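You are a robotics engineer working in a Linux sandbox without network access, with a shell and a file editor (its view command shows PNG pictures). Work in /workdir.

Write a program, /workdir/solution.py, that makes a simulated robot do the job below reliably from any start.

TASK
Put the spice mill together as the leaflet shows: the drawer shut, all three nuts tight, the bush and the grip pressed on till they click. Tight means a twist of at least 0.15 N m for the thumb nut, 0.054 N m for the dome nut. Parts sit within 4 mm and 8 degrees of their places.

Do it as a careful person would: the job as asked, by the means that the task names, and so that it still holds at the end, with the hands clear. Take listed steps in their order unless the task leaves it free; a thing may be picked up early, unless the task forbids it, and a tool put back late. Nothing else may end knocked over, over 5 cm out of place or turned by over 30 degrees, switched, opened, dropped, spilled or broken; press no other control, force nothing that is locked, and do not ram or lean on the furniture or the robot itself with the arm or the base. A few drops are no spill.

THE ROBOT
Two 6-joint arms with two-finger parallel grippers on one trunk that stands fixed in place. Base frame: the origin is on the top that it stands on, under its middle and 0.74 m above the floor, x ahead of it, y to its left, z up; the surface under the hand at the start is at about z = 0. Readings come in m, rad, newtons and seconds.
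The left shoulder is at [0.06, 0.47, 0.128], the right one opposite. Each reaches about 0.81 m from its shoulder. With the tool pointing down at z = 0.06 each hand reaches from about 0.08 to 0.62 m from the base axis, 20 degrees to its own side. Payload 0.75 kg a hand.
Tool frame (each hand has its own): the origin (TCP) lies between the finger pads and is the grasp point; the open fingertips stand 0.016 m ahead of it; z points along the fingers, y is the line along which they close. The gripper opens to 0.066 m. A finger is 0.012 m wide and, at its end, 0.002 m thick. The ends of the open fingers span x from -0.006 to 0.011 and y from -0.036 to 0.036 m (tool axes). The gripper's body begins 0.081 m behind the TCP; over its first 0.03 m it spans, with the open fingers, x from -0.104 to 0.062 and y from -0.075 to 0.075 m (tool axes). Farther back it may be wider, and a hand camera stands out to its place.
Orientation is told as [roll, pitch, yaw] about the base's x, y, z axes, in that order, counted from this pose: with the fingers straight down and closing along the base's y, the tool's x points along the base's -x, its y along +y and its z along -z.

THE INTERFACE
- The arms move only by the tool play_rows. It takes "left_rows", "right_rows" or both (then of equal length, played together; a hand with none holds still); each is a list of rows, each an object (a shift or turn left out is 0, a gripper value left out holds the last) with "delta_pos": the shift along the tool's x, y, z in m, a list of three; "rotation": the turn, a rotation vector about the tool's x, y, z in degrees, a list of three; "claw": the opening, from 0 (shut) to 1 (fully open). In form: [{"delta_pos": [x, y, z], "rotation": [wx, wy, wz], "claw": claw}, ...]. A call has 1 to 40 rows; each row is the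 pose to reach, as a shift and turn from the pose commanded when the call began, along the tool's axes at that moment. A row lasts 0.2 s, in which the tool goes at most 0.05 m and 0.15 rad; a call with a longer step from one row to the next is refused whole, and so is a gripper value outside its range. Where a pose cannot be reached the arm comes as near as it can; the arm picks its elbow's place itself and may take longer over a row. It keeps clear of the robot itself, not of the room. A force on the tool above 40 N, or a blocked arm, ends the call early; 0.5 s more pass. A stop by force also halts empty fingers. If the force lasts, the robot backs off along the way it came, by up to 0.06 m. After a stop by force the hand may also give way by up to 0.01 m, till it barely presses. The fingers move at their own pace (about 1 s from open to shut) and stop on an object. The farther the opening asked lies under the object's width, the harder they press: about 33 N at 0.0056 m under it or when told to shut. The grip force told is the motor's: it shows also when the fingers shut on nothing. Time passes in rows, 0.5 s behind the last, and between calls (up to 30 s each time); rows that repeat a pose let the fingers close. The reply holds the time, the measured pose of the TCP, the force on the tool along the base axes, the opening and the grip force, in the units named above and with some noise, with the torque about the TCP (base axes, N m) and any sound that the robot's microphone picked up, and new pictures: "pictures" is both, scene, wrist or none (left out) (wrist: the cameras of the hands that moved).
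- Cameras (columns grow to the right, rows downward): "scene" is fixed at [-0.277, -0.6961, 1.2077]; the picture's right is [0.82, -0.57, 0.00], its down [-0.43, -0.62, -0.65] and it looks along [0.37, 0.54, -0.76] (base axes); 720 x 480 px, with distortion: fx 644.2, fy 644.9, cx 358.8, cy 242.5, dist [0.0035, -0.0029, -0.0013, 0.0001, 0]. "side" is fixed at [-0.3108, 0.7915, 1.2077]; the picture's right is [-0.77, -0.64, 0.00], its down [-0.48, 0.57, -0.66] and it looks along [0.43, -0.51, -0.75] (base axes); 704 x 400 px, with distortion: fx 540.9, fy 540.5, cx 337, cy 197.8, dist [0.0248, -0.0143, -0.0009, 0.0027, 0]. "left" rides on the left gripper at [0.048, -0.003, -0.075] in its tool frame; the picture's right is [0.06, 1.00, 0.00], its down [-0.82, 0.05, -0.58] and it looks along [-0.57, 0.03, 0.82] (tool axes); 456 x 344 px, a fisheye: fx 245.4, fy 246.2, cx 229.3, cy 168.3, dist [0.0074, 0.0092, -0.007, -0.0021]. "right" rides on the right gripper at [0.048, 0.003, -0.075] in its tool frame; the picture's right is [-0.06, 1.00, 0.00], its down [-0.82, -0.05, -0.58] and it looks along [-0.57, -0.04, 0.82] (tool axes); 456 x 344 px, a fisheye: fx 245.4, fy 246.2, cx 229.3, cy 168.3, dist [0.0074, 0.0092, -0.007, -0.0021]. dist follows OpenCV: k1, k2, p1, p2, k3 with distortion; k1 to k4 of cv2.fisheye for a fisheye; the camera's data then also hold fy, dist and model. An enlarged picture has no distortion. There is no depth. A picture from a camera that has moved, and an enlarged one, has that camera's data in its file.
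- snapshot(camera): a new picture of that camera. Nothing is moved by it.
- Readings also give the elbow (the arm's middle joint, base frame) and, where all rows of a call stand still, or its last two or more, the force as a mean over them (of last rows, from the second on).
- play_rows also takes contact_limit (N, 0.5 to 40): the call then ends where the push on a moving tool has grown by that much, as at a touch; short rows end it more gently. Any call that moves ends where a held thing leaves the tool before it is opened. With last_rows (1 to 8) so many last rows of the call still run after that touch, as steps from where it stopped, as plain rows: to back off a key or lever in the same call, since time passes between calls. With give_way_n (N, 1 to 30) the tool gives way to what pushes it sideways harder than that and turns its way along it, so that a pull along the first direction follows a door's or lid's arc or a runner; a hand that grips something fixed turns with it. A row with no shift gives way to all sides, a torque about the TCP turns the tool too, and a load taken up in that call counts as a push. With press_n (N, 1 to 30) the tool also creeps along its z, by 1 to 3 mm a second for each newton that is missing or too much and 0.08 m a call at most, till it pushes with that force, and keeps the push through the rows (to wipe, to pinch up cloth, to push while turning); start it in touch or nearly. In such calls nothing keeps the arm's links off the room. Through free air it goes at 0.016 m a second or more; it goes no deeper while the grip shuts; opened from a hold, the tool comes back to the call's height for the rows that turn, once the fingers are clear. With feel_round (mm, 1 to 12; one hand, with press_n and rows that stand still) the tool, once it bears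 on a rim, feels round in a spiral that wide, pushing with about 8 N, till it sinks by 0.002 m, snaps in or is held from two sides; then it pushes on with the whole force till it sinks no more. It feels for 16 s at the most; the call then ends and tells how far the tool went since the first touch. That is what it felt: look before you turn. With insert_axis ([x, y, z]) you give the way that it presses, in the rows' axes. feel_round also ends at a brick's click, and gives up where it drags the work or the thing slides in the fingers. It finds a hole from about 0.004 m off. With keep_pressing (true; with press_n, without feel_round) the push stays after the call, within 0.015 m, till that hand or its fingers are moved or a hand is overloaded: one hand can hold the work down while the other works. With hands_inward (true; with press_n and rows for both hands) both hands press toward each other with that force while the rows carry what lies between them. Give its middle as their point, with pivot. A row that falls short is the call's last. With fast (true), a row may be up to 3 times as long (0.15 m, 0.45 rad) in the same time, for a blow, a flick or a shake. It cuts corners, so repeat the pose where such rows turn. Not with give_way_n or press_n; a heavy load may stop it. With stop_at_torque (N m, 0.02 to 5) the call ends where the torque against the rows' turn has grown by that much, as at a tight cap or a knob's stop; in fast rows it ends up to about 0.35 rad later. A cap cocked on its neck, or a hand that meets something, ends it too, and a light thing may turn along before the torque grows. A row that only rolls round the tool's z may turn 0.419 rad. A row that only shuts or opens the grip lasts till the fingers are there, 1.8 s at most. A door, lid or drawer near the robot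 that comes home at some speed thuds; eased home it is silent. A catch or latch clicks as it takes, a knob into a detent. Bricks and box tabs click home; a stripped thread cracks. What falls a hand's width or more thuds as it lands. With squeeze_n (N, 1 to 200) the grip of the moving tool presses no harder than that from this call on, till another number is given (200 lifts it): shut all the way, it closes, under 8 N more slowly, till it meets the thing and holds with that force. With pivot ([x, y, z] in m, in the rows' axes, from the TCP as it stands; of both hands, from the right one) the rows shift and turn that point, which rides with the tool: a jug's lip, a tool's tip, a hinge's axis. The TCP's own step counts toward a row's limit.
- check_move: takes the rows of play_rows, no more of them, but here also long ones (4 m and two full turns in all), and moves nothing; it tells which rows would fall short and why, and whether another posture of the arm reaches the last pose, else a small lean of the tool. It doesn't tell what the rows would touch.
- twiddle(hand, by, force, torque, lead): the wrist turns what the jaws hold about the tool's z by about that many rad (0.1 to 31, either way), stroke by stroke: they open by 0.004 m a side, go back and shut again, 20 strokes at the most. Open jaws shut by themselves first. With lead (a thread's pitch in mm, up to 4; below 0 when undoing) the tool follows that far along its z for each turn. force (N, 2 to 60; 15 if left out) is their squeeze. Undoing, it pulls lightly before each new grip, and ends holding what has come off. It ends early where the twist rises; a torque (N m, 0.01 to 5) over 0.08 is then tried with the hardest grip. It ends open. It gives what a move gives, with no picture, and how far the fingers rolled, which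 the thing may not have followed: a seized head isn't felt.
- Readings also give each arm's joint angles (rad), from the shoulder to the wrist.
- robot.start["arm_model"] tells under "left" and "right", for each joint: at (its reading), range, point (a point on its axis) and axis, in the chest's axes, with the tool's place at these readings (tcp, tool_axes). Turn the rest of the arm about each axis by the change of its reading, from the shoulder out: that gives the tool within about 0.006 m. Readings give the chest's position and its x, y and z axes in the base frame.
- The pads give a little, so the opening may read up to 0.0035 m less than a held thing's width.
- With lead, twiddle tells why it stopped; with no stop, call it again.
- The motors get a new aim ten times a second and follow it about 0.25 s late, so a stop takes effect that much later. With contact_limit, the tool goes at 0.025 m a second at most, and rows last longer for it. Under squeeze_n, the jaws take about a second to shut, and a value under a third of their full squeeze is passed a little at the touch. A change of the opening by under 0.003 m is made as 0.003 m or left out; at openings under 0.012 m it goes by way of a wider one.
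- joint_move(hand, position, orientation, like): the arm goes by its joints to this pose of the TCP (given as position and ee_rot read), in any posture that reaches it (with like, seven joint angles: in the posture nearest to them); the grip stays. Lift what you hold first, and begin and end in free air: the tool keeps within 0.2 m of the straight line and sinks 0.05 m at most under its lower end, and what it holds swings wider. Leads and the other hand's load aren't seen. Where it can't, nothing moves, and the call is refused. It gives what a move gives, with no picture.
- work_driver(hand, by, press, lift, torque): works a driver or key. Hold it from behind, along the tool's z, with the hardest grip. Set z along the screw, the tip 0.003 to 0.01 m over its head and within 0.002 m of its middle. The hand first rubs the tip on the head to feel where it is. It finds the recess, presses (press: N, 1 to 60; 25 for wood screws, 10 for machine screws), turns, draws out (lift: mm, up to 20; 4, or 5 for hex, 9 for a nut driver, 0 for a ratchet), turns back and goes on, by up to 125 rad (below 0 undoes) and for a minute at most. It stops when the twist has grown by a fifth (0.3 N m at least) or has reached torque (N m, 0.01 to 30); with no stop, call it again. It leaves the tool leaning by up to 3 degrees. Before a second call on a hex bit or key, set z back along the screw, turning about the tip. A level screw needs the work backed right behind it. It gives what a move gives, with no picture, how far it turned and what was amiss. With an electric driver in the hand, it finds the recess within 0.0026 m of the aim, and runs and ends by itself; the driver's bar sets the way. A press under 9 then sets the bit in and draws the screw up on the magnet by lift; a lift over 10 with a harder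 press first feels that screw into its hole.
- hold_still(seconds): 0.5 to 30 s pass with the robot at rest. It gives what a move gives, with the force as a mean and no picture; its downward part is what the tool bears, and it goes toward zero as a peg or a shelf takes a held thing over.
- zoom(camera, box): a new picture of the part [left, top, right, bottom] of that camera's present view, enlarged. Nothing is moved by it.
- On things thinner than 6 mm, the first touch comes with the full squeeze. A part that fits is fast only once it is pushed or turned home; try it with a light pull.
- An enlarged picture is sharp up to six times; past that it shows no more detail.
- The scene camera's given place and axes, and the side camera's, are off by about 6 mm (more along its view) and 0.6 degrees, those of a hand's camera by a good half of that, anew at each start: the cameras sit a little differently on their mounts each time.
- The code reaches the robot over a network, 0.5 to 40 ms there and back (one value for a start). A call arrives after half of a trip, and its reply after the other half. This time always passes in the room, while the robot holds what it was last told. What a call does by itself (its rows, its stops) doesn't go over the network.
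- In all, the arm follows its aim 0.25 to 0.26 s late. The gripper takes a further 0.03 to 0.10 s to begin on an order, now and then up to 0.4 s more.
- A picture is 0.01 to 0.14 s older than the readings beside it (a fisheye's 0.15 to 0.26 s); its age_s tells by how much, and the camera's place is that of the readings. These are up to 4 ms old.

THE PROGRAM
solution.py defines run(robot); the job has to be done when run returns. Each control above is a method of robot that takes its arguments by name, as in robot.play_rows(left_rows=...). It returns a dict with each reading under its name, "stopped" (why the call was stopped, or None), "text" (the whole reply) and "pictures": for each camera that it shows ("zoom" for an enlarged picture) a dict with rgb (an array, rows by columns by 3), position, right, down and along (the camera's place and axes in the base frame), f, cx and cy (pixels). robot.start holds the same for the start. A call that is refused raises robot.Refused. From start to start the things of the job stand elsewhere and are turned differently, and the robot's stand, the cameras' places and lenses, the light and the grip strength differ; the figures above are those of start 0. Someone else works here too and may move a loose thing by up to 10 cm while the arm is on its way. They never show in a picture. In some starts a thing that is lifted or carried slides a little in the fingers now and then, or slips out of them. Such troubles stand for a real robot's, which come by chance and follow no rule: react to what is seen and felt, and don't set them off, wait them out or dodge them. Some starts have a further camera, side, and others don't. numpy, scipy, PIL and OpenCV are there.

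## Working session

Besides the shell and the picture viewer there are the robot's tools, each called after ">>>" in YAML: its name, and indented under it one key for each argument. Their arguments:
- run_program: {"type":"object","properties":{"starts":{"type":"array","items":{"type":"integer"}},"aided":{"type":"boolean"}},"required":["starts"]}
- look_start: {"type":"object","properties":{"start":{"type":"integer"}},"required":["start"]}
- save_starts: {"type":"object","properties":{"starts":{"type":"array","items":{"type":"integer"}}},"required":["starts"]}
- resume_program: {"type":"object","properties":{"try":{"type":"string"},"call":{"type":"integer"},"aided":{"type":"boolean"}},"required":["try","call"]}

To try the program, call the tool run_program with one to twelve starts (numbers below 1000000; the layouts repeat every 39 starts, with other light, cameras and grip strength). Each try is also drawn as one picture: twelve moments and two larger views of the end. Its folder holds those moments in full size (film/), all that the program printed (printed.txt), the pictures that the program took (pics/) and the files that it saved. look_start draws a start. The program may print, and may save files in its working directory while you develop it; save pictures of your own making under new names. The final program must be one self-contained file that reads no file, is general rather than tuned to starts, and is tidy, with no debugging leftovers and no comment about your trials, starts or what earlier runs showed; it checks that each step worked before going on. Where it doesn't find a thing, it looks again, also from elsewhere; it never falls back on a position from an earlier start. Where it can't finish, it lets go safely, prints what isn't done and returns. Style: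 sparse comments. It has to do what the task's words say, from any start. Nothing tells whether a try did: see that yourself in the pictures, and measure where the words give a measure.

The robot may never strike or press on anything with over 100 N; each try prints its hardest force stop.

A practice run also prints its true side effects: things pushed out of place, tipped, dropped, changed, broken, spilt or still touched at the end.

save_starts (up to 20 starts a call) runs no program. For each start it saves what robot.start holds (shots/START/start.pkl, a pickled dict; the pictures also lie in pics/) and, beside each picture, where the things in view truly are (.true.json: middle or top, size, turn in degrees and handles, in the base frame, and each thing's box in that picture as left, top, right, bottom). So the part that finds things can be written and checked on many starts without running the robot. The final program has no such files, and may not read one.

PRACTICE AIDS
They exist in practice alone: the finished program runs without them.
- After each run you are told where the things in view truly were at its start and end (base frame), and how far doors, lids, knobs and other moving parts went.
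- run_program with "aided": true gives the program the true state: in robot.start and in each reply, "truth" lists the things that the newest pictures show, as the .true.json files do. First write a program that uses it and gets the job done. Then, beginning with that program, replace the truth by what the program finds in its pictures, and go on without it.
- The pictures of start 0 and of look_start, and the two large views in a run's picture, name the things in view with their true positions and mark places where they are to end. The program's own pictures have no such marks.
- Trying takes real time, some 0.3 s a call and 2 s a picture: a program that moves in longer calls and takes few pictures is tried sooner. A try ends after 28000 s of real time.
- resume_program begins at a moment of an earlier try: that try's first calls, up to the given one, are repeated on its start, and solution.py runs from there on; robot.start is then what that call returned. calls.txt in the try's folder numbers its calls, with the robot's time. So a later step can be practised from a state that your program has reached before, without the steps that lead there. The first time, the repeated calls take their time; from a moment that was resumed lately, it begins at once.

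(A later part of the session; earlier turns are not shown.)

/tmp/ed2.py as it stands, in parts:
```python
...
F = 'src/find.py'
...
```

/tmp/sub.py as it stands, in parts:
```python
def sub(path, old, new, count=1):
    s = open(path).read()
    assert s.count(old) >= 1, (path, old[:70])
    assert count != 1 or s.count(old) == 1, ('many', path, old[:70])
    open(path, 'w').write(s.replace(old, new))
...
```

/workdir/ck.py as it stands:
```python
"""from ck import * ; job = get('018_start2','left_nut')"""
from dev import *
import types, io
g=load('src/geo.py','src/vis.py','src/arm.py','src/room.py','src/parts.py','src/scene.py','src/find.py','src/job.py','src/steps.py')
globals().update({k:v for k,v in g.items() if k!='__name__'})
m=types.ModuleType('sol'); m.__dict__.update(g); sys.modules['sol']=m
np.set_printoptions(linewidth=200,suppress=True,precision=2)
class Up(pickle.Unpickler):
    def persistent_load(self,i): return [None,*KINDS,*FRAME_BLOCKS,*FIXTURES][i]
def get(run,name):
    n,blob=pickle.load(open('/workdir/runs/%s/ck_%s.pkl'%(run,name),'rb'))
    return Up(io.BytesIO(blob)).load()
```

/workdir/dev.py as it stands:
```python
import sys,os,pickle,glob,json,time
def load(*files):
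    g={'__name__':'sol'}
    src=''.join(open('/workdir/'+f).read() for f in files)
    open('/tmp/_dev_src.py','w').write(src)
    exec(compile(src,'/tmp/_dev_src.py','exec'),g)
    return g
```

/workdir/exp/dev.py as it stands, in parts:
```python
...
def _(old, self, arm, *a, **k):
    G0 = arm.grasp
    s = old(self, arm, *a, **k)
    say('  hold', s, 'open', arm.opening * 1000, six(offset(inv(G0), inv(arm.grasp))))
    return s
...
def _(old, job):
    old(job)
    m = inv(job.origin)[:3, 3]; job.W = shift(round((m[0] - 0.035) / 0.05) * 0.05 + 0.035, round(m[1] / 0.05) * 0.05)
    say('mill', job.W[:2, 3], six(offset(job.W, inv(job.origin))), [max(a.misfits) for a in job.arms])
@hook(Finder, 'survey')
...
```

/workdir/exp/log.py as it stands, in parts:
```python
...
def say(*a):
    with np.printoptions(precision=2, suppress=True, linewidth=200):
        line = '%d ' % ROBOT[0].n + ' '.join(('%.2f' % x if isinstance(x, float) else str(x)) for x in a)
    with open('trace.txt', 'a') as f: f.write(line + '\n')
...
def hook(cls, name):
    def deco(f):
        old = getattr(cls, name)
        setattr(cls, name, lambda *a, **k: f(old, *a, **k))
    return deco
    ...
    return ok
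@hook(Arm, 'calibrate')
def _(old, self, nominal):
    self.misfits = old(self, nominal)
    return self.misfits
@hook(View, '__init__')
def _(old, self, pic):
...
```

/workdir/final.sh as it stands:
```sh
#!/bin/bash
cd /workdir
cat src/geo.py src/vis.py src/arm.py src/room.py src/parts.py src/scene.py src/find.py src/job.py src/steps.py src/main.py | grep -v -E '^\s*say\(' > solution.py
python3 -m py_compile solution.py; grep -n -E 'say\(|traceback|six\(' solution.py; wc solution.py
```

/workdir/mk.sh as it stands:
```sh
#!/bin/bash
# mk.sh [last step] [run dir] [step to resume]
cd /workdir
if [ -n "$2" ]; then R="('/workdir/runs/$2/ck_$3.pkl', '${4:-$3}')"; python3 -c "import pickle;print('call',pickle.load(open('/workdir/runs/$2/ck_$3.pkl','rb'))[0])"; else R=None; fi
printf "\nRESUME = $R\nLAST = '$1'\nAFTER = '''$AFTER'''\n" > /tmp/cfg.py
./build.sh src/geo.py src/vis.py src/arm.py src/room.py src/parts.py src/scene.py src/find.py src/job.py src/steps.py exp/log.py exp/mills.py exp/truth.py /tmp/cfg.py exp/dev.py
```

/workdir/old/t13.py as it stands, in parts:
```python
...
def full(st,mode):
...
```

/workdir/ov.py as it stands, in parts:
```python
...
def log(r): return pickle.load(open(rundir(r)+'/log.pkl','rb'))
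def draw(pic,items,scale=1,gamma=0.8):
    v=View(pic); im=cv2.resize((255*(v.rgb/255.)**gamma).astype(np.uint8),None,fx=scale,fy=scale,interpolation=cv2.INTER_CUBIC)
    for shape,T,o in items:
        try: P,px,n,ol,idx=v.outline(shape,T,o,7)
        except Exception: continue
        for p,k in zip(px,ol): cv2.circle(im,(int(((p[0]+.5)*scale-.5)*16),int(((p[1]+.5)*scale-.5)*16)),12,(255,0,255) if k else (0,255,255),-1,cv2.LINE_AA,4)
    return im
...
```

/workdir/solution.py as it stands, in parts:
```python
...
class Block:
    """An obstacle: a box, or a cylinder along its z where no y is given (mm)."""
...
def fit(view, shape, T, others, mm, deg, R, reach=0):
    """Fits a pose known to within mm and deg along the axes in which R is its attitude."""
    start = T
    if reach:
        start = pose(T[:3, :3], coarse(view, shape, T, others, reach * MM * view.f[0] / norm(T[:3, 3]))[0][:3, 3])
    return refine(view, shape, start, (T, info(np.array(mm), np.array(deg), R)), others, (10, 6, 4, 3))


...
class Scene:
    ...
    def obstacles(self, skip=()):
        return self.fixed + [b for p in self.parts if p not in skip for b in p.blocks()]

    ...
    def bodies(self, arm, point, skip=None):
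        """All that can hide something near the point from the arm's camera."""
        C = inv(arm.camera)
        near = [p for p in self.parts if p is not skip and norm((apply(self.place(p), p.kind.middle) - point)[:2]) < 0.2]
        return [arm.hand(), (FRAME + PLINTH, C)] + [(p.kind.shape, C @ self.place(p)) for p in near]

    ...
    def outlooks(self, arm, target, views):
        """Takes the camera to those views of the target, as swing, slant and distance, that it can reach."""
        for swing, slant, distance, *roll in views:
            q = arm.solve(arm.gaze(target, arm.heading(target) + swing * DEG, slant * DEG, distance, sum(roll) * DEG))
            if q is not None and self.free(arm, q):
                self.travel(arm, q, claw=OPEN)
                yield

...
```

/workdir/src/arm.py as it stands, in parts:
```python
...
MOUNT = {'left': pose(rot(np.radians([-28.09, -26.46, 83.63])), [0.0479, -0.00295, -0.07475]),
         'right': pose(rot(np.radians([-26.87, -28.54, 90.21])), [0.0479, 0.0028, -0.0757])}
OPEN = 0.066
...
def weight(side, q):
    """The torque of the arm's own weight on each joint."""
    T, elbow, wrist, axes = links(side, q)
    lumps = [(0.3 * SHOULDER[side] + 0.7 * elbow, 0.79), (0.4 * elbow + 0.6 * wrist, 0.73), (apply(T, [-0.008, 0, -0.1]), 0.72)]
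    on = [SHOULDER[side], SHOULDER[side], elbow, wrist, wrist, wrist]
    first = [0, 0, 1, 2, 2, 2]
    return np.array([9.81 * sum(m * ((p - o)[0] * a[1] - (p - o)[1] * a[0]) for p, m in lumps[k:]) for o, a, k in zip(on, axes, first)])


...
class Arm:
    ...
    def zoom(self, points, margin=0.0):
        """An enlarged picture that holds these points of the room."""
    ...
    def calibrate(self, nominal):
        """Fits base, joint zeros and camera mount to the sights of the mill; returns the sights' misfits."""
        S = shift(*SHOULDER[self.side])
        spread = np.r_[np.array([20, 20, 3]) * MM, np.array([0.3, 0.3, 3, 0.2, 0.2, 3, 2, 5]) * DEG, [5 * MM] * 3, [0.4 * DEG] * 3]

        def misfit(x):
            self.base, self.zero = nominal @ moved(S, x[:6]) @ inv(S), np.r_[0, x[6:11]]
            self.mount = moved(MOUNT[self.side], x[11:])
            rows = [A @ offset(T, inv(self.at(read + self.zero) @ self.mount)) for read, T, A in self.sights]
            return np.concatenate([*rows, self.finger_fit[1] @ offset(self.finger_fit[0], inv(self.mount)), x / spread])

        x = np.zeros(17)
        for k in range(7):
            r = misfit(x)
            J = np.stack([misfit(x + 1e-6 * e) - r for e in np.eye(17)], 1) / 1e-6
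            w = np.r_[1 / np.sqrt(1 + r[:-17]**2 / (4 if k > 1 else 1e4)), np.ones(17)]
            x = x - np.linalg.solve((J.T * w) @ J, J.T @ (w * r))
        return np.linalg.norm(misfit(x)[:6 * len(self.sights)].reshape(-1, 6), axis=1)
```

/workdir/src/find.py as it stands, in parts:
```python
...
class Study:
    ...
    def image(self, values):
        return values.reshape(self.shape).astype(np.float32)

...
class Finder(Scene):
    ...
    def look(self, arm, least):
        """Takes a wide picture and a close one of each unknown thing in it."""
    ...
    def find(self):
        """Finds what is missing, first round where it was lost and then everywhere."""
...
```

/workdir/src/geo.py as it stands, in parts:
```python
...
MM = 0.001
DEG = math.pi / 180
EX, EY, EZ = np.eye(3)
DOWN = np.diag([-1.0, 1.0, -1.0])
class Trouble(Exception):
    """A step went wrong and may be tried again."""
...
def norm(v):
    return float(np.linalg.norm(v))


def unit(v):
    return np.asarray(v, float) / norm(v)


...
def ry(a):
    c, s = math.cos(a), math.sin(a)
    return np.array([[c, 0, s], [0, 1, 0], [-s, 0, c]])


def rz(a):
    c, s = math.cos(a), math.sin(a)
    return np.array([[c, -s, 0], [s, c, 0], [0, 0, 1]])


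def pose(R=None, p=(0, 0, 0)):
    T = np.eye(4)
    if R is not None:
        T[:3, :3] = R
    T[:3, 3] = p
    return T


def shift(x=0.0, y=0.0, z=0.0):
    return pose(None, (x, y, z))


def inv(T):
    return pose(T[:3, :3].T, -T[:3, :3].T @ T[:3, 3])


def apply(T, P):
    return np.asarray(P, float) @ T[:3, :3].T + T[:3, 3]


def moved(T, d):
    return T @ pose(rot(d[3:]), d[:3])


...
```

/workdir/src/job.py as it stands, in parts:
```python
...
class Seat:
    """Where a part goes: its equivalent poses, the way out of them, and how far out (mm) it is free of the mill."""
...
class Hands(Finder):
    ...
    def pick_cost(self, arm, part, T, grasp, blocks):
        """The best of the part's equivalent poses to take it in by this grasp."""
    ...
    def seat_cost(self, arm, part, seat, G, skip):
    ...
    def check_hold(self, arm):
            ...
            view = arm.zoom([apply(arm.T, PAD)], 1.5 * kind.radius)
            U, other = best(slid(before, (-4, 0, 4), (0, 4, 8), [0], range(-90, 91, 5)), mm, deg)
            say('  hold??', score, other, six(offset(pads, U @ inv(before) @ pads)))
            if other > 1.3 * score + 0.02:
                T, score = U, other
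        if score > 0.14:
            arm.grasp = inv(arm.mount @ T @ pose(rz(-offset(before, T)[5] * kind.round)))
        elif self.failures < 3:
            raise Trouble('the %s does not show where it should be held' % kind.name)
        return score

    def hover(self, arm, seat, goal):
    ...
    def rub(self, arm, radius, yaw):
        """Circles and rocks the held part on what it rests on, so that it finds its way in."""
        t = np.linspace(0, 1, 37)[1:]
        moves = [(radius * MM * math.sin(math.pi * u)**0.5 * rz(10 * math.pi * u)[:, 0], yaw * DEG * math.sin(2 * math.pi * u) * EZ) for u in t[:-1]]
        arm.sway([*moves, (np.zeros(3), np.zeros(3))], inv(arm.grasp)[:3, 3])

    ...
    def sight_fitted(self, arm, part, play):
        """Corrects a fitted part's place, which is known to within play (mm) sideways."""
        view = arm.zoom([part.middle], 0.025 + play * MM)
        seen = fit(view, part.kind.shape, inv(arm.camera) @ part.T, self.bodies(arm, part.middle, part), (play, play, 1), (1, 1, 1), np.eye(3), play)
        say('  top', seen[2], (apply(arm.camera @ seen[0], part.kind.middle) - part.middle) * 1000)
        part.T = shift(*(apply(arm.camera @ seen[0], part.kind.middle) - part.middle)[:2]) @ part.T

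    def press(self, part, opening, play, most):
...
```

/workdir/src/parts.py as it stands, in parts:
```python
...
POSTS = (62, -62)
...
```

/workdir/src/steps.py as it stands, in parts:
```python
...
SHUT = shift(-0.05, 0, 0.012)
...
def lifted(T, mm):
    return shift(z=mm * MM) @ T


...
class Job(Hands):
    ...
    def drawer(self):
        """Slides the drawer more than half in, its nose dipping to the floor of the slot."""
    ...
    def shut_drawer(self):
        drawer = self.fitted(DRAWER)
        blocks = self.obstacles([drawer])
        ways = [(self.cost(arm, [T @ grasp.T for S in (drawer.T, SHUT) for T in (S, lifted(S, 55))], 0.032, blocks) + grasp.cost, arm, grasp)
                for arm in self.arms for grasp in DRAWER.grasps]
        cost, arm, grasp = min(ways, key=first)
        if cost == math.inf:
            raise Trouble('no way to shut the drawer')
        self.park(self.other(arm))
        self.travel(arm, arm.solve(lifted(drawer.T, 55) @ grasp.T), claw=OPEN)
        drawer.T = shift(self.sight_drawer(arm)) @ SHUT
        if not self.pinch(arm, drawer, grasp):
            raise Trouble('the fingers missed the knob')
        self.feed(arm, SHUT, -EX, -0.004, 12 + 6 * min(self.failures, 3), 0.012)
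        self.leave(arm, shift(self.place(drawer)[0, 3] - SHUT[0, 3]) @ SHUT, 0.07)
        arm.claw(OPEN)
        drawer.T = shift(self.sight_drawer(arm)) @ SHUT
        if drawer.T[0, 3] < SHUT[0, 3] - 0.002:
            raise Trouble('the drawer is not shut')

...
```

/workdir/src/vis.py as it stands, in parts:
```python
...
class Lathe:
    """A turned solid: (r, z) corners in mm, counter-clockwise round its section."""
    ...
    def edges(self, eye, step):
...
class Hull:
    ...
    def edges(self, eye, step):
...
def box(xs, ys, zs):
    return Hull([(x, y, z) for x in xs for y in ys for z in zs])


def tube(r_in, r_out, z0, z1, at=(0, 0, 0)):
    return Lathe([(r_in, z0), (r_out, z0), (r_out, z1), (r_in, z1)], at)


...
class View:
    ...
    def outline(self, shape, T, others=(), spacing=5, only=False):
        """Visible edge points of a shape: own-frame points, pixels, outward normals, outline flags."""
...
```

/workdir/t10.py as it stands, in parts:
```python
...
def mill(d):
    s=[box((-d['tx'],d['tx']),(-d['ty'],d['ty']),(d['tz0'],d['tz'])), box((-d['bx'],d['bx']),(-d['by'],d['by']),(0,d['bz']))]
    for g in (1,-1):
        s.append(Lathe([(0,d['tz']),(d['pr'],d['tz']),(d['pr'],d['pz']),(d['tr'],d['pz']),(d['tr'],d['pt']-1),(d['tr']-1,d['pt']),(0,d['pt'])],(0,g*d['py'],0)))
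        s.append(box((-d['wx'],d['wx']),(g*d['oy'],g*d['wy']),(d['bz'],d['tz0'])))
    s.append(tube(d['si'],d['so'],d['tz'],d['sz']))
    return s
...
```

```bash
cd /workdir; grep -E "blob.*[a-z] \[.*[a-z]|look|FORGED|AFTER|MISP|TROUBLE|FAIL" runs/043_start123/trace.txt | cut -c1-600; ./mk.sh shut_drawer 042_start144 2
```

```text
99   look right ['spi', 'rin', 'hop', 'bri', 'col', 'spi']
125   look left ['col']
130   look left []
134   look right []
137   look right []
140   look right []
144   look left []
147   look left []
147 FORGED ['dome nut']
161   look right ['dom']
170   look right ['dom']
186   look left ['dom']
194   look right ['dom']
201   look right ['dom']
210   look right ['dom']
225   look right ['dom', 'gri']
235   look left ['dom', 'gri']
246   look left ['bri', 'dom', 'gri']
253   look left ['bri', 'dom', 'gri']
260   look left ['dom', 'gri']
266   look right ['dom', 'gri']
283   look right ['spi']
283 AFTER ['spindle block'] [('spacer', array([-228.,  -89.,    6.])), ('bush', array([-177., -192.,    8.])), ('drawer', array([-164.,   17.,   21.])), ('crank', array([-128., -277.,   12.])), ('thumb nut', array([ 122., -106.,    7.])), ('thumb nut', array([-152., -101.,    7.])), ('hopper', array([-214.,  224.,   18.])), ('ring', array([ 91., 397.,   9.])), ('bridge', array([-73., 489.,   6.])), ('spindle', array([-31., 518.,  11.])), ('collar', array([136.,  -9.,   4.])), ('grip', array([ -69., -177.,    9.])), ('dome nut', array([ -75., -127.,   10.]))]
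call 171
```

>>> resume_program:
  try: "042_start144"
  call: 171
  aided: true

```text
start 144: the program ran to its end; ended at 344 s after 89 calls; force stops 0; side effects: none; picture: runs/044_start144/film.png
truly, at the start (base frame, m): mill drawer middle [0.097, -0.169, 0.021], turned -170.0 degrees; grinding spindle middle [0.555, 0.085, 0.01], turned -112.0 degrees; grinding ring middle [0.162, 0.012, 0.01], turned -107.0 degrees; brass hopper middle [0.439, 0.194, 0.018], turned -17.0 degrees; mill bridge middle [0.302, 0.051, 0.006], turned 41.0 degrees; spacer middle [0.275, -0.314, 0.006], turned -8.0 degrees; notched collar middle [0.417, -0.38, 0.005], turned 84.0 degrees; mill crank middle [0.283, -0.499, 0.012], turned 127.0 degrees; thumb nut middle [0.227, -0.184, 0.007], turned 179.0 degrees; thumb nut middle [0.408, -0.084, 0.007], turned -156.0 degrees; nylon bush middle [0.356, -0.332, 0.009], turned 102.0 degrees; dome nut middle [0.07, -0.284, 0.01], turned -144.0 degrees; crank grip middle [0.238, -0.385, 0.013], turned -23.0 degrees
truly, at the end (base frame, m): mill drawer middle [0.313, -0.201, 0.033], turned -90.0 degrees; grinding spindle middle [0.555, 0.085, 0.01], turned -112.0 degrees; grinding ring middle [0.162, 0.012, 0.01], turned -107.0 degrees; brass hopper middle [0.439, 0.194, 0.018], turned -17.0 degrees; mill bridge middle [0.302, 0.051, 0.006], turned 41.0 degrees; spacer middle [0.275, -0.314, 0.006], turned -8.0 degrees; notched collar middle [0.417, -0.38, 0.005], turned 84.0 degrees; mill crank middle [0.283, -0.499, 0.012], turned 127.0 degrees; thumb nut middle [0.091, 0.087, 0.007], turned -43.0 degrees; thumb nut middle [0.408, -0.084, 0.007], turned -156.0 degrees; nylon bush middle [0.356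, -0.332, 0.009], turned 102.0 degrees; dome nut middle [0.07, -0.284, 0.01], turned -144.0 degrees; crank grip middle [0.238, -0.385, 0.013], turned -23.0 degrees; spindle block middle [0.445, 0.0, 0.011], turned -90.0 degrees; leaflet middle [0.663, -0.298, 0.133], turned -103.0 degrees
```

```bash
cd /workdir && cat src/vis.py && ./final.sh && python3 - <<'EOF'
import ast,re,collections
src=open('/workdir/solution.py').read()
t=ast.parse(src)
defs=set()
for n in ast.walk(t):
    if isinstance(n,(ast.FunctionDef,ast.ClassDef)): defs.add(n.name)
    if isinstance(n,ast.Name) and isinstance(n.ctx,ast.Store): defs.add(n.id)
    if isinstance(n,ast.Attribute) and isinstance(n.ctx,ast.Store): defs.add(n.attr)
loads=collections.Counter()
for n in ast.walk(t):
    if isinstance(n,ast.Name) and isinstance(n.ctx,ast.Load): loads[n.id]+=1
    if isinstance(n,ast.Attribute) and isinstance(n.ctx,ast.Load): loads[n.attr]+=1
    if isinstance(n,ast.Constant) and isinstance(n.value,str): loads[n.value]+=1
print('unused',[d for d in defs if not loads[d]])
for f in ast.walk(t):
    if isinstance(f,ast.FunctionDef):
        st={n.id for n in ast.walk(f) if isinstance(n,ast.Name) and isinstance(n.ctx,ast.Store)}|{a.arg for a in f.args.args}
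        ld={n.id for n in ast.walk(f) if isinstance(n,ast.Name) and isinstance(n.ctx,ast.Load)}
        u=st-ld-{'_','self'}
        if u: print(f.name,u)
print(max(map(len,src.splitlines())), sum(len(l)>140 for l in src.splitlines()))
EOF
```

```text
# ---------------------------------------------------------------- shapes

class Lathe:
    """A turned solid: (r, z) corners in mm, counter-clockwise round its section."""

    def __init__(self, profile, at=(0, 0, 0), R=None, soft=()):
        self.pr = np.array(profile, float) / 1000
        self.T = pose(R, np.array(at) / 1000)
        self.soft = soft
        a, b = self.pr, np.roll(self.pr, -1, 0)
        keep = (a[:, 0] > 0) | (b[:, 0] > 0)
        self.a, self.b = a[keep], b[keep]

    def hits(self, P, D):
        o, d = (P - self.T[:3, 3]) @ self.T[:3, :3], D @ self.T[:3, :3]
        dz = np.where(np.abs(d[:, 2]) < 1e-9, 1e-9, d[:, 2])
        best = np.full(len(P), np.inf)
        dd, od, oo = (d[:, :2]**2).sum(1), (o[:, :2] * d[:, :2]).sum(1), (o[:, :2]**2).sum(1)
        for (r0, z0), (r1, z1) in zip(self.a, self.b):
            if abs(z1 - z0) < 1e-6:
                t = (z0 - o[:, 2]) / dz
                rr = oo + 2 * od * t + dd * t * t
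                best = np.where((t > 0) & (t < best) & (rr >= min(r0, r1)**2) & (rr <= max(r0, r1)**2), t, best)
                continue
            k = (r1 - r0) / (z1 - z0)
            u, v = r0 + k * (o[:, 2] - z0), k * dz
            A, B, C = dd - v * v, od - u * v, oo - u * u
            A = np.where(np.abs(A) < 1e-12, 1e-12, A)
            disc = B * B - A * C
            root = np.sqrt(np.maximum(disc, 0))
            for t in ((-B - root) / A, (-B + root) / A):
                z = o[:, 2] + t * dz
                best = np.where((disc > 0) & (t > 0) & (t < best) & (z >= min(z0, z1)) & (z <= max(z0, z1)), t, best)
        return best

    def edges(self, eye, step):
        e = (eye - self.T[:3, 3]) @ self.T[:3, :3]
        out, n = [], len(self.pr)
        for i, (r, z) in enumerate(self.pr):
            (rp, zp), (rn, zn) = self.pr[i - 1], self.pr[(i + 1) % n]
            n0, n1 = unit([z - zp, rp - r]), unit([zn - z, r - rn])
            if r > 0:
                m = max(12, int(2 * math.pi * r / step))
                a = (np.arange(m) + 0.5) * 2 * math.pi / m
                c, s, one = np.cos(a), np.sin(a), np.ones(m)
                P, N = np.c_[r * c, r * s, z * one], unit(n0 + n1)
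                v = e - P
                rad = v[:, 0] * c + v[:, 1] * s
                outline = (rad * n0[0] + v[:, 2] * n0[1]) * (rad * n1[0] + v[:, 2] * n1[1]) < 0
                rows = np.c_[P, -s, c, 0 * one, N[0] * c, N[0] * s, N[1] * one, outline]
                out.append(rows[outline] if i in self.soft else rows)
            length = math.hypot(rn - r, zn - z)
            if zn > z + 1e-6 and max(r, rn) > 0:
                cos = -(n1[1] * (e[2] - z) - n1[0] * r) / (n1[0] * max(math.hypot(e[0], e[1]), 1e-9))
                if abs(cos) < 1:
                    m = max(1, round(length / step))
                    t = (np.arange(m) + 0.5) / m
                    for a in math.atan2(e[1], e[0]) + np.array([1, -1]) * math.acos(cos):
                        c, s = math.cos(a), math.sin(a)
                        rr = r + (rn - r) * t
                        rest = [(rn - r) * c / length, (rn - r) * s / length, (zn - z) / length, n1[0] * c, n1[0] * s, n1[1], 1]
                        out.append(np.c_[rr * c, rr * s, z + (zn - z) * t, np.tile(rest, (m, 1))])
        E = np.vstack(out)
        R = self.T[:3, :3].T
        return np.c_[apply(self.T, E[:, :3]), E[:, 3:6] @ R, E[:, 6:9] @ R, E[:, 9]]


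class Hull:
    """The convex hull of some corners, in mm."""

    def __init__(self, corners):
        self.V = np.array(corners, float) / 1000
        h = ConvexHull(self.V)
        self.planes = np.unique(h.equations.round(7), axis=0)
        self.lines = []
        for i, (face, others) in enumerate(zip(h.simplices, h.neighbors)):
            for k, j in enumerate(others):
                if j > i and h.equations[i, :3] @ h.equations[j, :3] < 0.99:
                    a, b = self.V[np.delete(face, k)]
                    self.lines.append((a, b, h.equations[i, :3], h.equations[j, :3]))

    def hits(self, P, D):
        den = D @ self.planes[:, :3].T
        den = np.where(np.abs(den) < 1e-12, 1e-12, den)
        t = -(P @ self.planes[:, :3].T + self.planes[:, 3]) / den
        t0, t1 = np.where(den < 0, t, -np.inf).max(1), np.where(den > 0, t, np.inf).min(1)
        return np.where((t0 < t1) & (t1 > 0), np.maximum(t0, 0), np.inf)

    def edges(self, eye, step):
        out = [np.zeros((0, 10))]
        for a, b, n0, n1 in self.lines:
            f0, f1 = n0 @ (eye - a) > 0, n1 @ (eye - a) > 0
            if f0 or f1:
                m = max(1, round(np.linalg.norm(b - a) / step))
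                t = (np.arange(m)[:, None] + 0.5) / m
                out.append(np.c_[a + (b - a) * t, np.tile([*unit(b - a), *unit(n0 + n1), f0 != f1], (m, 1))])
        return np.vstack(out)


def box(xs, ys, zs):
    return Hull([(x, y, z) for x in xs for y in ys for z in zs])


def tube(r_in, r_out, z0, z1, at=(0, 0, 0)):
    return Lathe([(r_in, z0), (r_out, z0), (r_out, z1), (r_in, z1)], at)


def first_hit(bodies, P, D):
    best = np.full(len(P), np.inf)
    for shape, T in bodies:
        o, d = (P - T[:3, 3]) @ T[:3, :3], D @ T[:3, :3]
        for solid in shape:
            best = np.minimum(best, solid.hits(o, d))
    return best


# ---------------------------------------------------------------- pictures

class View:
    """A picture; points and poses handed to it are in its camera's frame."""

    def __init__(self, pic):
        self.rgb = pic['rgb']
        self.h, self.w = self.rgb.shape[:2]
        self.f = np.array([pic['f'], pic.get('fy', pic['f'])])
        self.c = np.array([pic['cx'], pic['cy']])
        self.fisheye = pic.get('model') == 'fisheye'
        self.k = pic.get('dist', [0] * 5)
        U, _, V = np.linalg.svd(np.array([pic['right'], pic['down'], pic['along']]).T)
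        self.told = pose(U @ V, pic['position'])
        self.maps = {}
        self.smooth = cv2.GaussianBlur(self.rgb.astype(np.float32), (0, 0), 0.7)
        self.log = np.log(self.smooth + 20)

    def bend(self, t):
        k, u = self.k, t * t
        return 1 + u * (k[0] + u * (k[1] + (u * (k[2] + u * k[3]) if self.fisheye else 0)))

    def pixels(self, P):
        r = np.maximum(np.hypot(P[:, 0], P[:, 1]), 1e-9)
        t = np.arctan2(r, P[:, 2]) if self.fisheye else np.minimum(r / np.maximum(P[:, 2], 1e-6), 20)
        return P[:, :2] * (t * self.bend(np.minimum(t, 1.3)) / r)[:, None] * self.f + self.c

    def rays(self, px):
        u = (px - self.c) / self.f
        r = t = np.maximum(np.hypot(u[:, 0], u[:, 1]), 1e-9)
        for _ in range(4):
            t = r / self.bend(np.minimum(t, 1.3))
        t = t if self.fisheye else np.arctan(t)
        return np.c_[u * (np.sin(t) / r)[:, None], np.cos(t)]

    def inside(self, px, margin=3):
        ok = (px[:, 0] > margin) & (px[:, 1] > margin) & (px[:, 0] < self.w - 1 - margin) & (px[:, 1] < self.h - 1 - margin)
        return ok & (np.linalg.norm(px - self.c, axis=1) < 250) if self.fisheye else ok

    def sample(self, image, px):
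        n = px.size // 2
        sheet = np.resize(px.astype(np.float32), (n // 256 + 1, 256, 2))
        values = cv2.remap(image, sheet, None, cv2.INTER_LINEAR, borderMode=cv2.BORDER_REPLICATE)
        return values.reshape(-1, *image.shape[2:])[:n].reshape(px.shape[:-1] + image.shape[2:])

    def outline(self, shape, T, others=(), spacing=5, only=False):
        """Visible edge points of a shape: own-frame points, pixels, outward normals, outline flags."""
        eye = inv(T)[:3, 3]
        step = spacing * np.linalg.norm(eye) / self.f[0]
        E = np.vstack([np.c_[e, np.full(len(e), i)] for i, e in enumerate(s.edges(eye, step) for s in shape)])
        P = apply(T, E[:, :3])
        px = self.pixels(P)
        keep = self.inside(px) & (P[:, 2] > 0.005) & ((E[:, 9] > 0) | (not only))
        E, P, px = E[keep], P[keep], px[keep]
        Q = P + E[:, 6:9] @ T[:3, :3].T * 3e-4
        dist = np.linalg.norm(Q, axis=1)
        keep = first_hit([(shape, T), *others], Q, -Q / dist[:, None]) > dist
        tangent = self.pixels(P + E[:, 3:6] @ T[:3, :3].T * 1e-4) - px
        size = np.linalg.norm(tangent, axis=1)
        keep &= size > 0.2e-4 * self.f[0] / dist
        n = np.c_[tangent[:, 1], -tangent[:, 0]] / np.maximum(size, 1e-12)[:, None]
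        n *= np.where(((self.pixels(Q) - px) * n).sum(1) < 0, -1, 1)[:, None]
        return E[keep, :3], px[keep], n[keep], E[keep, 9] > 0, E[keep, 10].astype(int)

    def peaks(self, px, n, reach):
        """Offsets and strengths of the strongest colour steps along each normal."""
        s = np.arange(-reach - 2, reach + 3)
        line = px[:, None] + s[None, :, None] * n[:, None]
        side = np.c_[-n[:, 1], n[:, 0]][:, None]
        prof = sum(self.sample(self.smooth, line + k * side) for k in (-2, -1, 0, 1, 2)) / 5
        g = np.linalg.norm(prof[:, 2:] - prof[:, :-2], axis=2) / 2
        a, b, c = g[:, :-2], g[:, 1:-1], g[:, 2:]
        top = np.where((b >= a) & (b > c), b, 0) / (prof[:, 2:-2].mean(2) + 20)
        off = s[2:-2] + 0.5 * (a - c) / np.minimum(a - 2 * b + c, -1e-9) * (top > 0)
        idx = np.argsort(-top, axis=1)[:, :4]
        return np.take_along_axis(off, idx, 1), np.take_along_axis(top, idx, 1)


def responses(view, scale):
    """For eight edge directions, how clearly the picture shows such an edge near each pixel."""
    im = cv2.GaussianBlur(cv2.resize(view.log, None, fx=1 / scale, fy=1 / scale, interpolation=cv2.INTER_AREA), (0, 0), 0.6)
    gx, gy = cv2.Sobel(im, -1, 1, 0, scale=0.125), cv2.Sobel(im, -1, 0, 1, scale=0.125)
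    xx, xy, yy = (gx * gx).sum(2), (gx * gy).sum(2), (gy * gy).sum(2)
    size = np.sqrt(xx + yy)
    gain = size / (size + 0.06) / (xx + yy + 1e-9)
    maps = []
    for a in np.arange(8) * math.pi / 4:
        m = np.maximum((xx - yy) * math.cos(a) + 2 * xy * math.sin(a), 0) * gain
        m = cv2.GaussianBlur(cv2.dilate(m.astype(np.float32), np.ones((3, 3))), (0, 0), 0.8)
        maps.append(m - 0.7 * cv2.GaussianBlur(m, (0, 0), 6))
    return maps


def shifts(view, px, n, w, reach, scale, gate):
    """Scores of an outline at all shifts within reach (pixels)."""
    if scale not in view.maps:
        view.maps[scale] = responses(view, scale)
    r = math.ceil(reach / scale)
    gate = 1 if gate is None else cv2.resize(gate, view.maps[scale][0].shape[::-1], interpolation=cv2.INTER_AREA)
    maps = [np.pad(m * gate, r + 2) for m in view.maps[scale]]
    at = np.round((px + 0.5) / scale - 0.5).astype(int) + 2
    bins = np.round(np.arctan2(n[:, 1], n[:, 0]) * 8 / math.pi).astype(int) % 8
    total = np.zeros((2 * r + 1, 2 * r + 1), np.float32)
    for (x, y), b, k in zip(at, bins, w):
        total += k * maps[b][y:y + 2 * r + 1, x:x + 2 * r + 1]
    return total / (w.sum() + 3), r


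def coarse(view, shape, T, others, reach, scale=3, gate=None):
    """Shifts a shape across the picture to where its edges show best; the gate weighs the pixels."""
    P, px, n, ol, _ = view.outline(shape, T, others, max(7, 1.5 * scale))
    if len(px) < 5:
        return T, 0.0
    total, r = shifts(view, px, n, np.where(ol, 1, 0.5), reach, scale, gate)
    y, x = np.unravel_index(total.argmax(), total.shape)
    mid = px.mean(0)
    a, b = view.rays(np.array([mid, mid + np.array([x - r, y - r]) * scale]))
    return pose(rot(np.cross(a, b))) @ T, total.max()


def refine(view, shape, T, prior, others=(), reaches=(10, 5, 3), keep=None, only=False):
    """Fits a pose to the picture's edges. prior: (pose, 6 x 6 information in its frame)."""
    for reach in reaches:
        P, px, n, ol, idx = view.outline(shape, T, others, only=only)
        if len(px) < 5:
            return T, prior[1], 0.0
        off, g = view.peaks(px, n, reach)
        w0 = g / (g + 0.04) * np.where(ol, 1, 0.6)[:, None] * (g > 0.012)
        for sigma in reach * np.array([0.6, 0.45, 0.3, 0.22]):
            X = apply(T, P)
            now = view.pixels(X)
            G = np.stack([((view.pixels(X + 1e-5 * e) - now) * n).sum(1) for e in T[:3, :3].T], 1) / 1e-5
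            J = np.c_[G, np.cross(P, G)]
            r = off + ((px - now) * n).sum(1)[:, None]
            w = w0 / (1 + (r / sigma)**2)**2
            pick = w.argmax(1)[:, None]
            r, w = np.take_along_axis(r, pick, 1)[:, 0], np.take_along_axis(w, pick, 1)[:, 0]
            H = (J.T * w) @ J / 4
            T = moved(T, np.linalg.solve(H + prior[1], J.T @ (w * r) / 4 - prior[1] @ offset(prior[0], T)))
    if keep is not None:
        keep.update(P=P, px=px, n=n, r=r, w=w, idx=idx, ol=ol, J=J)
    return T, H, w.sum() / (len(w) + 6)
  2387  15753 118933 solution.py
unused ['__init__', 'told', 'EY', 'run']
coarse {'P'}
sight_drawer {'score'}
154 17
```

```bash
cd /workdir && grep -h -E "^[0-9]+   drawer " runs/04[2-4]_*/trace.txt runs/038_*/trace.txt | awk '{print $3}' | sort -n | head -5 | tr '\n' ' '; awk 'length>140 {print FILENAME": "FNR": "$0}' src/*.py | grep -v "say("; grep -n "check_hold(" src/*.py | grep -v "^.*def " | head; grep -n "\.told\|keep=" exp/log.py exp/dev.py ov.py ck.py src/*.py
```

```text
0.32 0.34 0.35 0.35 0.36 src/find.py: 80:         away = cv2.distanceTransform(self.image(np.isinf(depth)).astype(np.uint8), cv2.DIST_L2, 3).ravel() * 3 * norm(F[:3, 3]) / self.view.f[0]
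src/find.py: 142:             lengthwise, any_way = (total(self.image(e), flutes).ravel()[overlap.argmax()] for e in ((slope @ unit(b - a))**2, (slope**2).sum(2)))
src/find.py: 302:                 for _ in itertools.islice(self.outlooks(arm, part.middle, ((0, 25, 0.24), (25, 25, 0.26), (-25, 25, 0.26), (0, 40, 0.3))), 1):
src/job.py: 86:         ways = [w._replace(cost=w.cost + cost, start=start) for w in endings for cost, start in [self.pick_cost(w.arm, part, T, w.grasp, blocks)]]
src/job.py: 96:         cost = np.max(np.abs(np.array(reach) - 0.35), 0)**2 * 10 + 8 * np.maximum(0, 0.06 - room) + 0.3 * np.linalg.norm(P - part.middle, axis=1)
src/job.py: 245:         if slid and self.failures < 4 and self.seat_cost(arm, arm.held, Seat([goal], seat.free / MM, seat.out), arm.grasp, ())[0] == math.inf:
src/job.py: 269:         moves = [(radius * MM * math.sin(math.pi * u)**0.5 * rz(10 * math.pi * u)[:, 0], yaw * DEG * math.sin(2 * math.pi * u) * EZ) for u in t[:-1]]
src/job.py: 299:         seen = fit(view, part.kind.shape, inv(arm.camera) @ part.T, self.bodies(arm, part.middle, part), (play, play, 1), (1, 1, 1), np.eye(3), play)
src/parts.py: 9: FRAME += [Lathe([(0, 88), (6.85, 88), (6.85, 132.3), (2.7, 132.3), (2.7, 150.4), (1.7, 151.4), (0, 151.4)], (0, y, 0), soft=(4, 5)) for y in POSTS]
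src/parts.py: 119:     [tube(7.76, 13.9, 0, 10.8)] + [s for k in (1, -1) for s in (tube(3.74, 11, 0, 8.9, (k * 62, 0, 0)), box((k * 12, k * 53.6), (-7.5, 7.5), (0, 8.85)))],
src/parts.py: 120:     [Block((-62, 62), (-7.5, 7.5), (0, 9)), Block(13.9, None, (0, 11)), Block(11, None, (0, 9), (62, 0)), Block(11, None, (0, 9), (-62, 0))],
src/parts.py: 132:     [Lathe([(0, 0), (11.95, 0), (11.95, 11.3), (0, 11.3)]), box((-3.8, 3.8), (-3.8, 3.8), (11.2, 11.32)), box((10, 73), (-5.6, 5.6), (0, 7.95)),
src/parts.py: 134:     [Block(12, None, (0, 11.3)), Block((0, 80), (-5.6, 5.6), (0, 8)), Block(10, None, (0, 8), (80.3, 0)), Block(3, None, (0, 24), (80.3, 0))],
src/steps.py: 83:         ways = [(self.cost(arm, [T @ grasp.T for S in (drawer.T, SHUT) for T in (S, lifted(S, 55))], 0.032, blocks) + grasp.cost, arm, grasp)
src/steps.py: 105:         T, _, score = max((fit(view, front, C @ shift(x * MM) @ drawer.T, others, (3, 1, 0.5), (0.5, 0.5, 1), np.eye(3)) for x in (-6, -3, 0, 3)),
src/steps.py: 127:         fallen = max((pose(rz(a * DEG) @ ry(b * DEG), pivot) @ shift(z=-0.027) for a in range(0, 360, 10) for b in range(30, 80, 10)), key=shown)
src/steps.py: 391:             cost, arm, T = min(((self.cost(arm, [T, lifted(T, 45)], OPEN, blocks) + 3 * T[2, 2], arm, T) for arm in self.arms for T in tools), key=first)
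src/job.py:243:        self.check_hold(arm)
src/job.py:278:                self.check_hold(arm)
src/steps.py:76:            self.check_hold(arm)
src/steps.py:164:                self.check_hold(arm)
src/vis.py:133:        self.told = pose(U @ V, pic['position'])
src/vis.py:240:def refine(view, shape, T, prior, others=(), reaches=(10, 5, 3), keep=None, only=False):
```

```bash
cd /workdir && cat > /tmp/e3.py <<'EOF'
exec(open('/tmp/sub.py').read())
sub('src/geo.py', "EX, EY, EZ = np.eye(3)", "EX, EZ = np.eye(3)[[0, 2]]")
sub('src/vis.py', """        U, _, V = np.linalg.svd(np.array([pic['right'], pic['down'], pic['along']]).T)
        self.told = pose(U @ V, pic['position'])
""", "")
sub('src/vis.py', "reaches=(10, 5, 3), keep=None, only=False)", "reaches=(10, 5, 3), only=False)")
sub('src/vis.py', """    if keep is not None:
        keep.update(P=P, px=px, n=n, r=r, w=w, idx=idx, ol=ol, J=J)
""", "")
sub('src/vis.py', "P, px, n, ol, idx = view.outline(shape, T, others, only=only)", "P, px, n, ol = view.outline(shape, T, others, only=only)")
sub('src/vis.py', "P, px, n, ol, _ = view.outline(shape, T, others, max(7, 1.5 * scale))", "_, px, n, ol = view.outline(shape, T, others, max(7, 1.5 * scale))")
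sub('src/vis.py', "E = np.vstack([np.c_[e, np.full(len(e), i)] for i, e in enumerate(s.edges(eye, step) for s in shape)])", "E = np.vstack([solid.edges(eye, step) for solid in shape])")
sub('src/vis.py', ", E[keep, 9] > 0, E[keep, 10].astype(int)", ", E[keep, 9] > 0")
sub('src/vis.py', '''    """Fits a pose to the picture's edges. prior: (pose, 6 x 6 information in its frame)."""''', '''    """Fits a pose to the picture's edges, or only to the outline; gives pose, information and score. prior: (pose, information)."""''')
sub('src/vis.py', '''    def edges(self, eye, step):
        e = ''', '''    def edges(self, eye, step):
        """Rows of edge point, tangent, outward normal and whether the point lies on the outline."""
        e = ''')
sub('src/vis.py', """            root = np.sqrt(np.maximum(disc, 0))
            for t in ((-B - root) / A, (-B + root) / A):""", """            half = np.sqrt(np.maximum(disc, 0))
            for t in ((-B - half) / A, (-B + half) / A):""")
sub('ov.py', "P,px,n,ol,idx=v.outline", "P,px,n,ol=v.outline")
sub('src/arm.py', """    first = [0, 0, 1, 2, 2, 2]
""", """    borne = [0, 0, 1, 2, 2, 2]
""")
sub('src/arm.py', "zip(on, axes, first)", "zip(on, axes, borne)")
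sub('src/arm.py', "to the sights of the mill; returns the sights' misfits.", "to the sights of the mill.")
sub('src/arm.py', "        return np.linalg.norm(misfit(x)[:6 * len(self.sights)].reshape(-1, 6), axis=1)\n", "        misfit(x)\n")
sub('src/arm.py', """        def misfit(x):
""", """        def adopt(x):
""")
sub('src/arm.py', """            self.mount = moved(MOUNT[self.side], x[11:])
            rows =""", """            self.mount = moved(MOUNT[self.side], x[11:])

        def misfit(x):
            adopt(x)
            rows =""")
sub('src/arm.py', "        misfit(x)\n", "        adopt(x)\n")
sub('exp/log.py', """@hook(Arm, 'calibrate')
def _(old, self, nominal):
    self.misfits = old(self, nominal)
    return self.misfits
""", "")
sub('exp/dev.py', ", [max(a.misfits) for a in job.arms])", ")")
sub('exp/dev.py', "say('  hold', s, 'open'", "say('  hold', 'open'")
sub('src/job.py', """            raise Trouble('the %s does not show where it should be held' % kind.name)
        return score
""", """            raise Trouble('the %s does not show where it should be held' % kind.name)
""")
# long lines
sub('src/find.py', """        away = cv2.distanceTransform(self.image(np.isinf(depth)).astype(np.uint8), cv2.DIST_L2, 3).ravel() * 3 * norm(F[:3, 3]) / self.view.f[0]
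""", """        pixel = 3 * norm(F[:3, 3]) / self.view.f[0]
        away = cv2.distanceTransform(self.image(np.isinf(depth)).astype(np.uint8), cv2.DIST_L2, 3).ravel() * pixel
""")
sub('src/find.py', """            lengthwise, any_way = (total(self.image(e), flutes).ravel()[overlap.argmax()] for e in ((slope @ unit(b - a))**2, (slope**2).sum(2)))
""", """            lengthwise, any_way = (total(self.image(e), flutes).ravel()[overlap.argmax()]
                                   for e in ((slope @ unit(b - a))**2, (slope**2).sum(2)))
""")
sub('src/find.py', """                for _ in itertools.islice(self.outlooks(arm, part.middle, ((0, 25, 0.24), (25, 25, 0.26), (-25, 25, 0.26), (0, 40, 0.3))), 1):
                    self.parts.remove(part)
                    self.look(arm, 0.15)
""", """                for _ in self.outlooks(arm, part.middle, ((0, 25, 0.24), (25, 25, 0.26), (-25, 25, 0.26), (0, 40, 0.3))):
                    self.parts.remove(part)
                    self.look(arm, 0.15)
                    break
""")
sub('src/job.py', """        ways = [w._replace(cost=w.cost + cost, start=start) for w in endings for cost, start in [self.pick_cost(w.arm, part, T, w.grasp, blocks)]]
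""", """        ways = [w._replace(cost=w.cost + cost, start=start) for w in endings
                for cost, start in [self.pick_cost(w.arm, part, T, w.grasp, blocks)]]
""")
sub('src/job.py', """        cost = np.max(np.abs(np.array(reach) - 0.35), 0)**2 * 10 + 8 * np.maximum(0, 0.06 - room) + 0.3 * np.linalg.norm(P - part.middle, axis=1)
""", """        cost = np.max(np.abs(np.array(reach) - 0.35), 0)**2 * 10 + 8 * np.maximum(0, 0.06 - room)
        cost += 0.3 * np.linalg.norm(P - part.middle, axis=1)
""")
sub('src/job.py', """        if slid and self.failures < 4 and self.seat_cost(arm, arm.held, Seat([goal], seat.free / MM, seat.out), arm.grasp, ())[0] == math.inf:
""", """        chosen = Seat([goal], seat.free / MM, seat.out)
        if slid and self.failures < 4 and self.seat_cost(arm, arm.held, chosen, arm.grasp, ())[0] == math.inf:
""")
sub('src/job.py', """        t = np.linspace(0, 1, 37)[1:]
        moves = [(radius * MM * math.sin(math.pi * u)**0.5 * rz(10 * math.pi * u)[:, 0], yaw * DEG * math.sin(2 * math.pi * u) * EZ) for u in t[:-1]]
""", """        phases = np.linspace(0, math.pi, 37)[1:-1]
        moves = [(radius * MM * math.sin(a)**0.5 * rz(10 * a)[:, 0], yaw * DEG * math.sin(2 * a) * EZ) for a in phases]
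""")
sub('src/job.py', """        view = arm.zoom([part.middle], 0.025 + play * MM)
        seen = fit(view, part.kind.shape, inv(arm.camera) @ part.T, self.bodies(arm, part.middle, part), (play, play, 1), (1, 1, 1), np.eye(3), play)
        say('  top', seen[2], (apply(arm.camera @ seen[0], part.kind.middle) - part.middle) * 1000)
        part.T = shift(*(apply(arm.camera @ seen[0], part.kind.middle) - part.middle)[:2]) @ part.T
""", """        view, others = arm.zoom([part.middle], 0.025 + play * MM), self.bodies(arm, part.middle, part)
        T = arm.camera @ fit(view, part.kind.shape, inv(arm.camera) @ part.T, others, (play, play, 1), (1, 1, 1), np.eye(3), play)[0]
        say('  top', (apply(T, part.kind.middle) - part.middle) * 1000)
        part.T = shift(*(apply(T, part.kind.middle) - part.middle)[:2]) @ part.T
""")
sub('src/parts.py', """(1.7, 151.4), (0, 151.4)], (0, y, 0), soft=(4, 5)) for y in POSTS]""", """(1.7, 151.4), (0, 151.4)], (0, y, 0), soft=(4, 5))
          for y in POSTS]""")
sub('src/parts.py', """    [tube(7.76, 13.9, 0, 10.8)] + [s for k in (1, -1) for s in (tube(3.74, 11, 0, 8.9, (k * 62, 0, 0)), box((k * 12, k * 53.6), (-7.5, 7.5), (0, 8.85)))],
    [Block((-62, 62), (-7.5, 7.5), (0, 9)), Block(13.9, None, (0, 11)), Block(11, None, (0, 9), (62, 0)), Block(11, None, (0, 9), (-62, 0))],
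""", """    [tube(7.76, 13.9, 0, 10.8)] + [tube(3.74, 11, 0, 8.9, (x, 0, 0)) for x in POSTS]
    + [box((s * 12, s * 53.6), (-7.5, 7.5), (0, 8.85)) for s in (1, -1)],
    [Block((-62, 62), (-7.5, 7.5), (0, 9)), Block(13.9, None, (0, 11))] + [Block(11, None, (0, 9), (x, 0)) for x in POSTS],
""")
sub('src/parts.py', """    [Lathe([(0, 0), (11.95, 0), (11.95, 11.3), (0, 11.3)]), box((-3.8, 3.8), (-3.8, 3.8), (11.2, 11.32)), box((10, 73), (-5.6, 5.6), (0, 7.95)),
""", """    [Lathe([(0, 0), (11.95, 0), (11.95, 11.3), (0, 11.3)]), box((-3.8, 3.8), (-3.8, 3.8), (11.2, 11.32)),
     box((10, 73), (-5.6, 5.6), (0, 7.95)),
""")
sub('src/parts.py', """Block((0, 80), (-5.6, 5.6), (0, 8)), Block(10, None, (0, 8), (80.3, 0)), Block(3, None, (0, 24), (80.3, 0))],""", """Block((0, 80), (-5.6, 5.6), (0, 8)),
     Block(10, None, (0, 8), (80.3, 0)), Block(3, None, (0, 24), (80.3, 0))],""")
sub('src/steps.py', """        blocks = self.obstacles([drawer])
        ways = [(self.cost(arm, [T @ grasp.T for S in (drawer.T, SHUT) for T in (S, lifted(S, 55))], 0.032, blocks) + grasp.cost, arm, grasp)
""", """        blocks, stations = self.obstacles([drawer]), [lifted(T, mm) for T in (drawer.T, SHUT) for mm in (0, 55)]
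        ways = [(self.cost(arm, [T @ grasp.T for T in stations], 0.032, blocks) + grasp.cost, arm, grasp)
""")
sub('src/steps.py', """        T, _, score = max((fit(view, front, C @ shift(x * MM) @ drawer.T, others, (3, 1, 0.5), (0.5, 0.5, 1), np.eye(3)) for x in (-6, -3, 0, 3)),
                          key=lambda f: f[2])
""", """        guesses = [C @ shift(x * MM) @ drawer.T for x in (-6, -3, 0, 3)]
        T, _, score = max((fit(view, front, T, others, (3, 1, 0.5), (0.5, 0.5, 1), np.eye(3)) for T in guesses), key=lambda f: f[2])
        if score < 0.1:
            raise Trouble('the drawer is not to be seen')
""")
sub('src/steps.py', """        fallen = max((pose(rz(a * DEG) @ ry(b * DEG), pivot) @ shift(z=-0.027) for a in range(0, 360, 10) for b in range(30, 80, 10)), key=shown)
""", """        leans = [rz(a * DEG) @ ry(b * DEG) for a in range(0, 360, 10) for b in range(30, 80, 10)]
        fallen = max((pose(R, pivot) @ shift(z=-0.027) for R in leans), key=shown)
""")
sub('src/steps.py', """            cost, arm, T = min(((self.cost(arm, [T, lifted(T, 45)], OPEN, blocks) + 3 * T[2, 2], arm, T) for arm in self.arms for T in tools), key=first)
""", """            ways = [(self.cost(arm, [T, lifted(T, 45)], OPEN, blocks) + 3 * T[2, 2], arm, T) for arm in self.arms for T in tools]
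            cost, arm, T = min(ways, key=first)
""")
EOF
python3 /tmp/e3.py && grep -n "EY\|outline(" src/*.py exp/log.py exp/dev.py exp/mills.py exp/truth.py | cut -c1-120; grep -n "refine(.*True\|refine(" src/*.py | cut -c1-190; sed -n '/def calibrate(self, nominal)/,$p' src/arm.py; ./final.sh; awk 'length>140' solution.py | wc -l; ./mk.sh x; python3 -m py_compile solution.py
```

```text
src/vis.py:164:    def outline(self, shape, T, others=(), spacing=5, only=False):
src/vis.py:229:    _, px, n, ol = view.outline(shape, T, others, max(7, 1.5 * scale))
src/vis.py:242:        P, px, n, ol = view.outline(shape, T, others, only=only)
src/arm.py:291:            fits.append(refine(view, blades, T, (nominal, info(6, 0.4)), [(carriers, T)], (6, 3, 2), only=True))
src/scene.py:21:    return refine(view, shape, start, (T, info(np.array(mm), np.array(deg), R)), others, (10, 6, 4, 3))
src/scene.py:49:    return refine(view, FRAME, T, (T0, info(30, 6)), others, (8, 6, 4, 3, 2))
src/scene.py:173:            T, H, _ = refine(view, FRAME, T, (T, info(20, 4)), [arm.hand()], (6, 4, 3, 2))
src/scene.py:211:        fits = [refine(view, SPINDLE.shape, C @ T, prior, others, (10, 6, 4, 3)) for T in (spindle.T, *leans[:3])]
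src/vis.py:239:def refine(view, shape, T, prior, others=(), reaches=(10, 5, 3), only=False):
    def calibrate(self, nominal):
        """Fits base, joint zeros and camera mount to the sights of the mill."""
        S = shift(*SHOULDER[self.side])
        spread = np.r_[np.array([20, 20, 3]) * MM, np.array([0.3, 0.3, 3, 0.2, 0.2, 3, 2, 5]) * DEG, [5 * MM] * 3, [0.4 * DEG] * 3]

        def adopt(x):
            self.base, self.zero = nominal @ moved(S, x[:6]) @ inv(S), np.r_[0, x[6:11]]
            self.mount = moved(MOUNT[self.side], x[11:])

        def misfit(x):
            adopt(x)
            rows = [A @ offset(T, inv(self.at(read + self.zero) @ self.mount)) for read, T, A in self.sights]
            return np.concatenate([*rows, self.finger_fit[1] @ offset(self.finger_fit[0], inv(self.mount)), x / spread])

        x = np.zeros(17)
        for k in range(7):
            r = misfit(x)
            J = np.stack([misfit(x + 1e-6 * e) - r for e in np.eye(17)], 1) / 1e-6
            w = np.r_[1 / np.sqrt(1 + r[:-17]**2 / (4 if k > 1 else 1e4)), np.ones(17)]
            x = x - np.linalg.solve((J.T * w) @ J, J.T @ (w * r))
        adopt(x)
  2400  15762 118989 solution.py
0
```

```bash
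cd /workdir && sed -n '/== 12/,/== 13/p' runs/042_start120/trace.txt | grep -v settle | cut -c1-130 | head -40
```

```text
725 == 12 spacer t 1090.50
725   plan spacer 1.0s right final 1.22 [  93.43 -350.39] [0. 0.] lean [20, 20]
729   sight spacer 0.28 0.29 [-1.09 -0.01  0.04] 0.03
741   hold? 0.32 0.39 [ 0.3   0.05 -0.58 -0.08  0.58  0.03]
741   hold 0.39 open 18.70 [-0.11  0.06  0.76  0.17  1.35  0.  ]
743   tip 0.29 [ -0.51   0.42 193.  ] 0 [59.0]
743   enter [ -0.51   0.42 193.  ]
761 TROUBLE the spacer does not go in
771   feed 2 left 0.50 [-0.27  0.44 -0.5  -0.02 -0.05  0.01] F [-0.4 -1.8 13.7]
776   TRUE spacer [  55. -360.    6.] 81.00 0 [0.0, 0.011] 
776        mine [  57.42 -360.52    5.  ]
776   plan spacer 0.9s right final 1.29 [  57.42 -360.51] [0. 0.] lean [20, 20]
780   sight spacer 0.30 0.31 [-0.14 -0.12  0.05] 0.02
791   hold? 0.32 0.42 [ 0.38  0.04 -0.74  0.02  0.64 -0.01]
791   hold 0.42 open 18.20 [-0.22  0.06  0.92 -0.05  1.16  0.  ]
793   tip 0.29 [ -0.72   0.61 193.  ] 57 [59.0]
793   enter [ -0.72   0.61 193.  ]
806   feed 3 left 0.14 [  0.03  -0.7  -15.86   0.29   0.15  -0.57] F [2.8 4.8 1.7]
813   feed 7 left 0.72 [ 1.36 -0.76  0.72 -0.06 -0.73 -1.01] F [1.8 2.9 6.3]
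818   TRUE spacer [ -0.   1. 157.] 35.00 0 [0.151, 0.162] 
818        mine [  0.34   1.66 157.22]
818 == 13 collar t 1190.70
```

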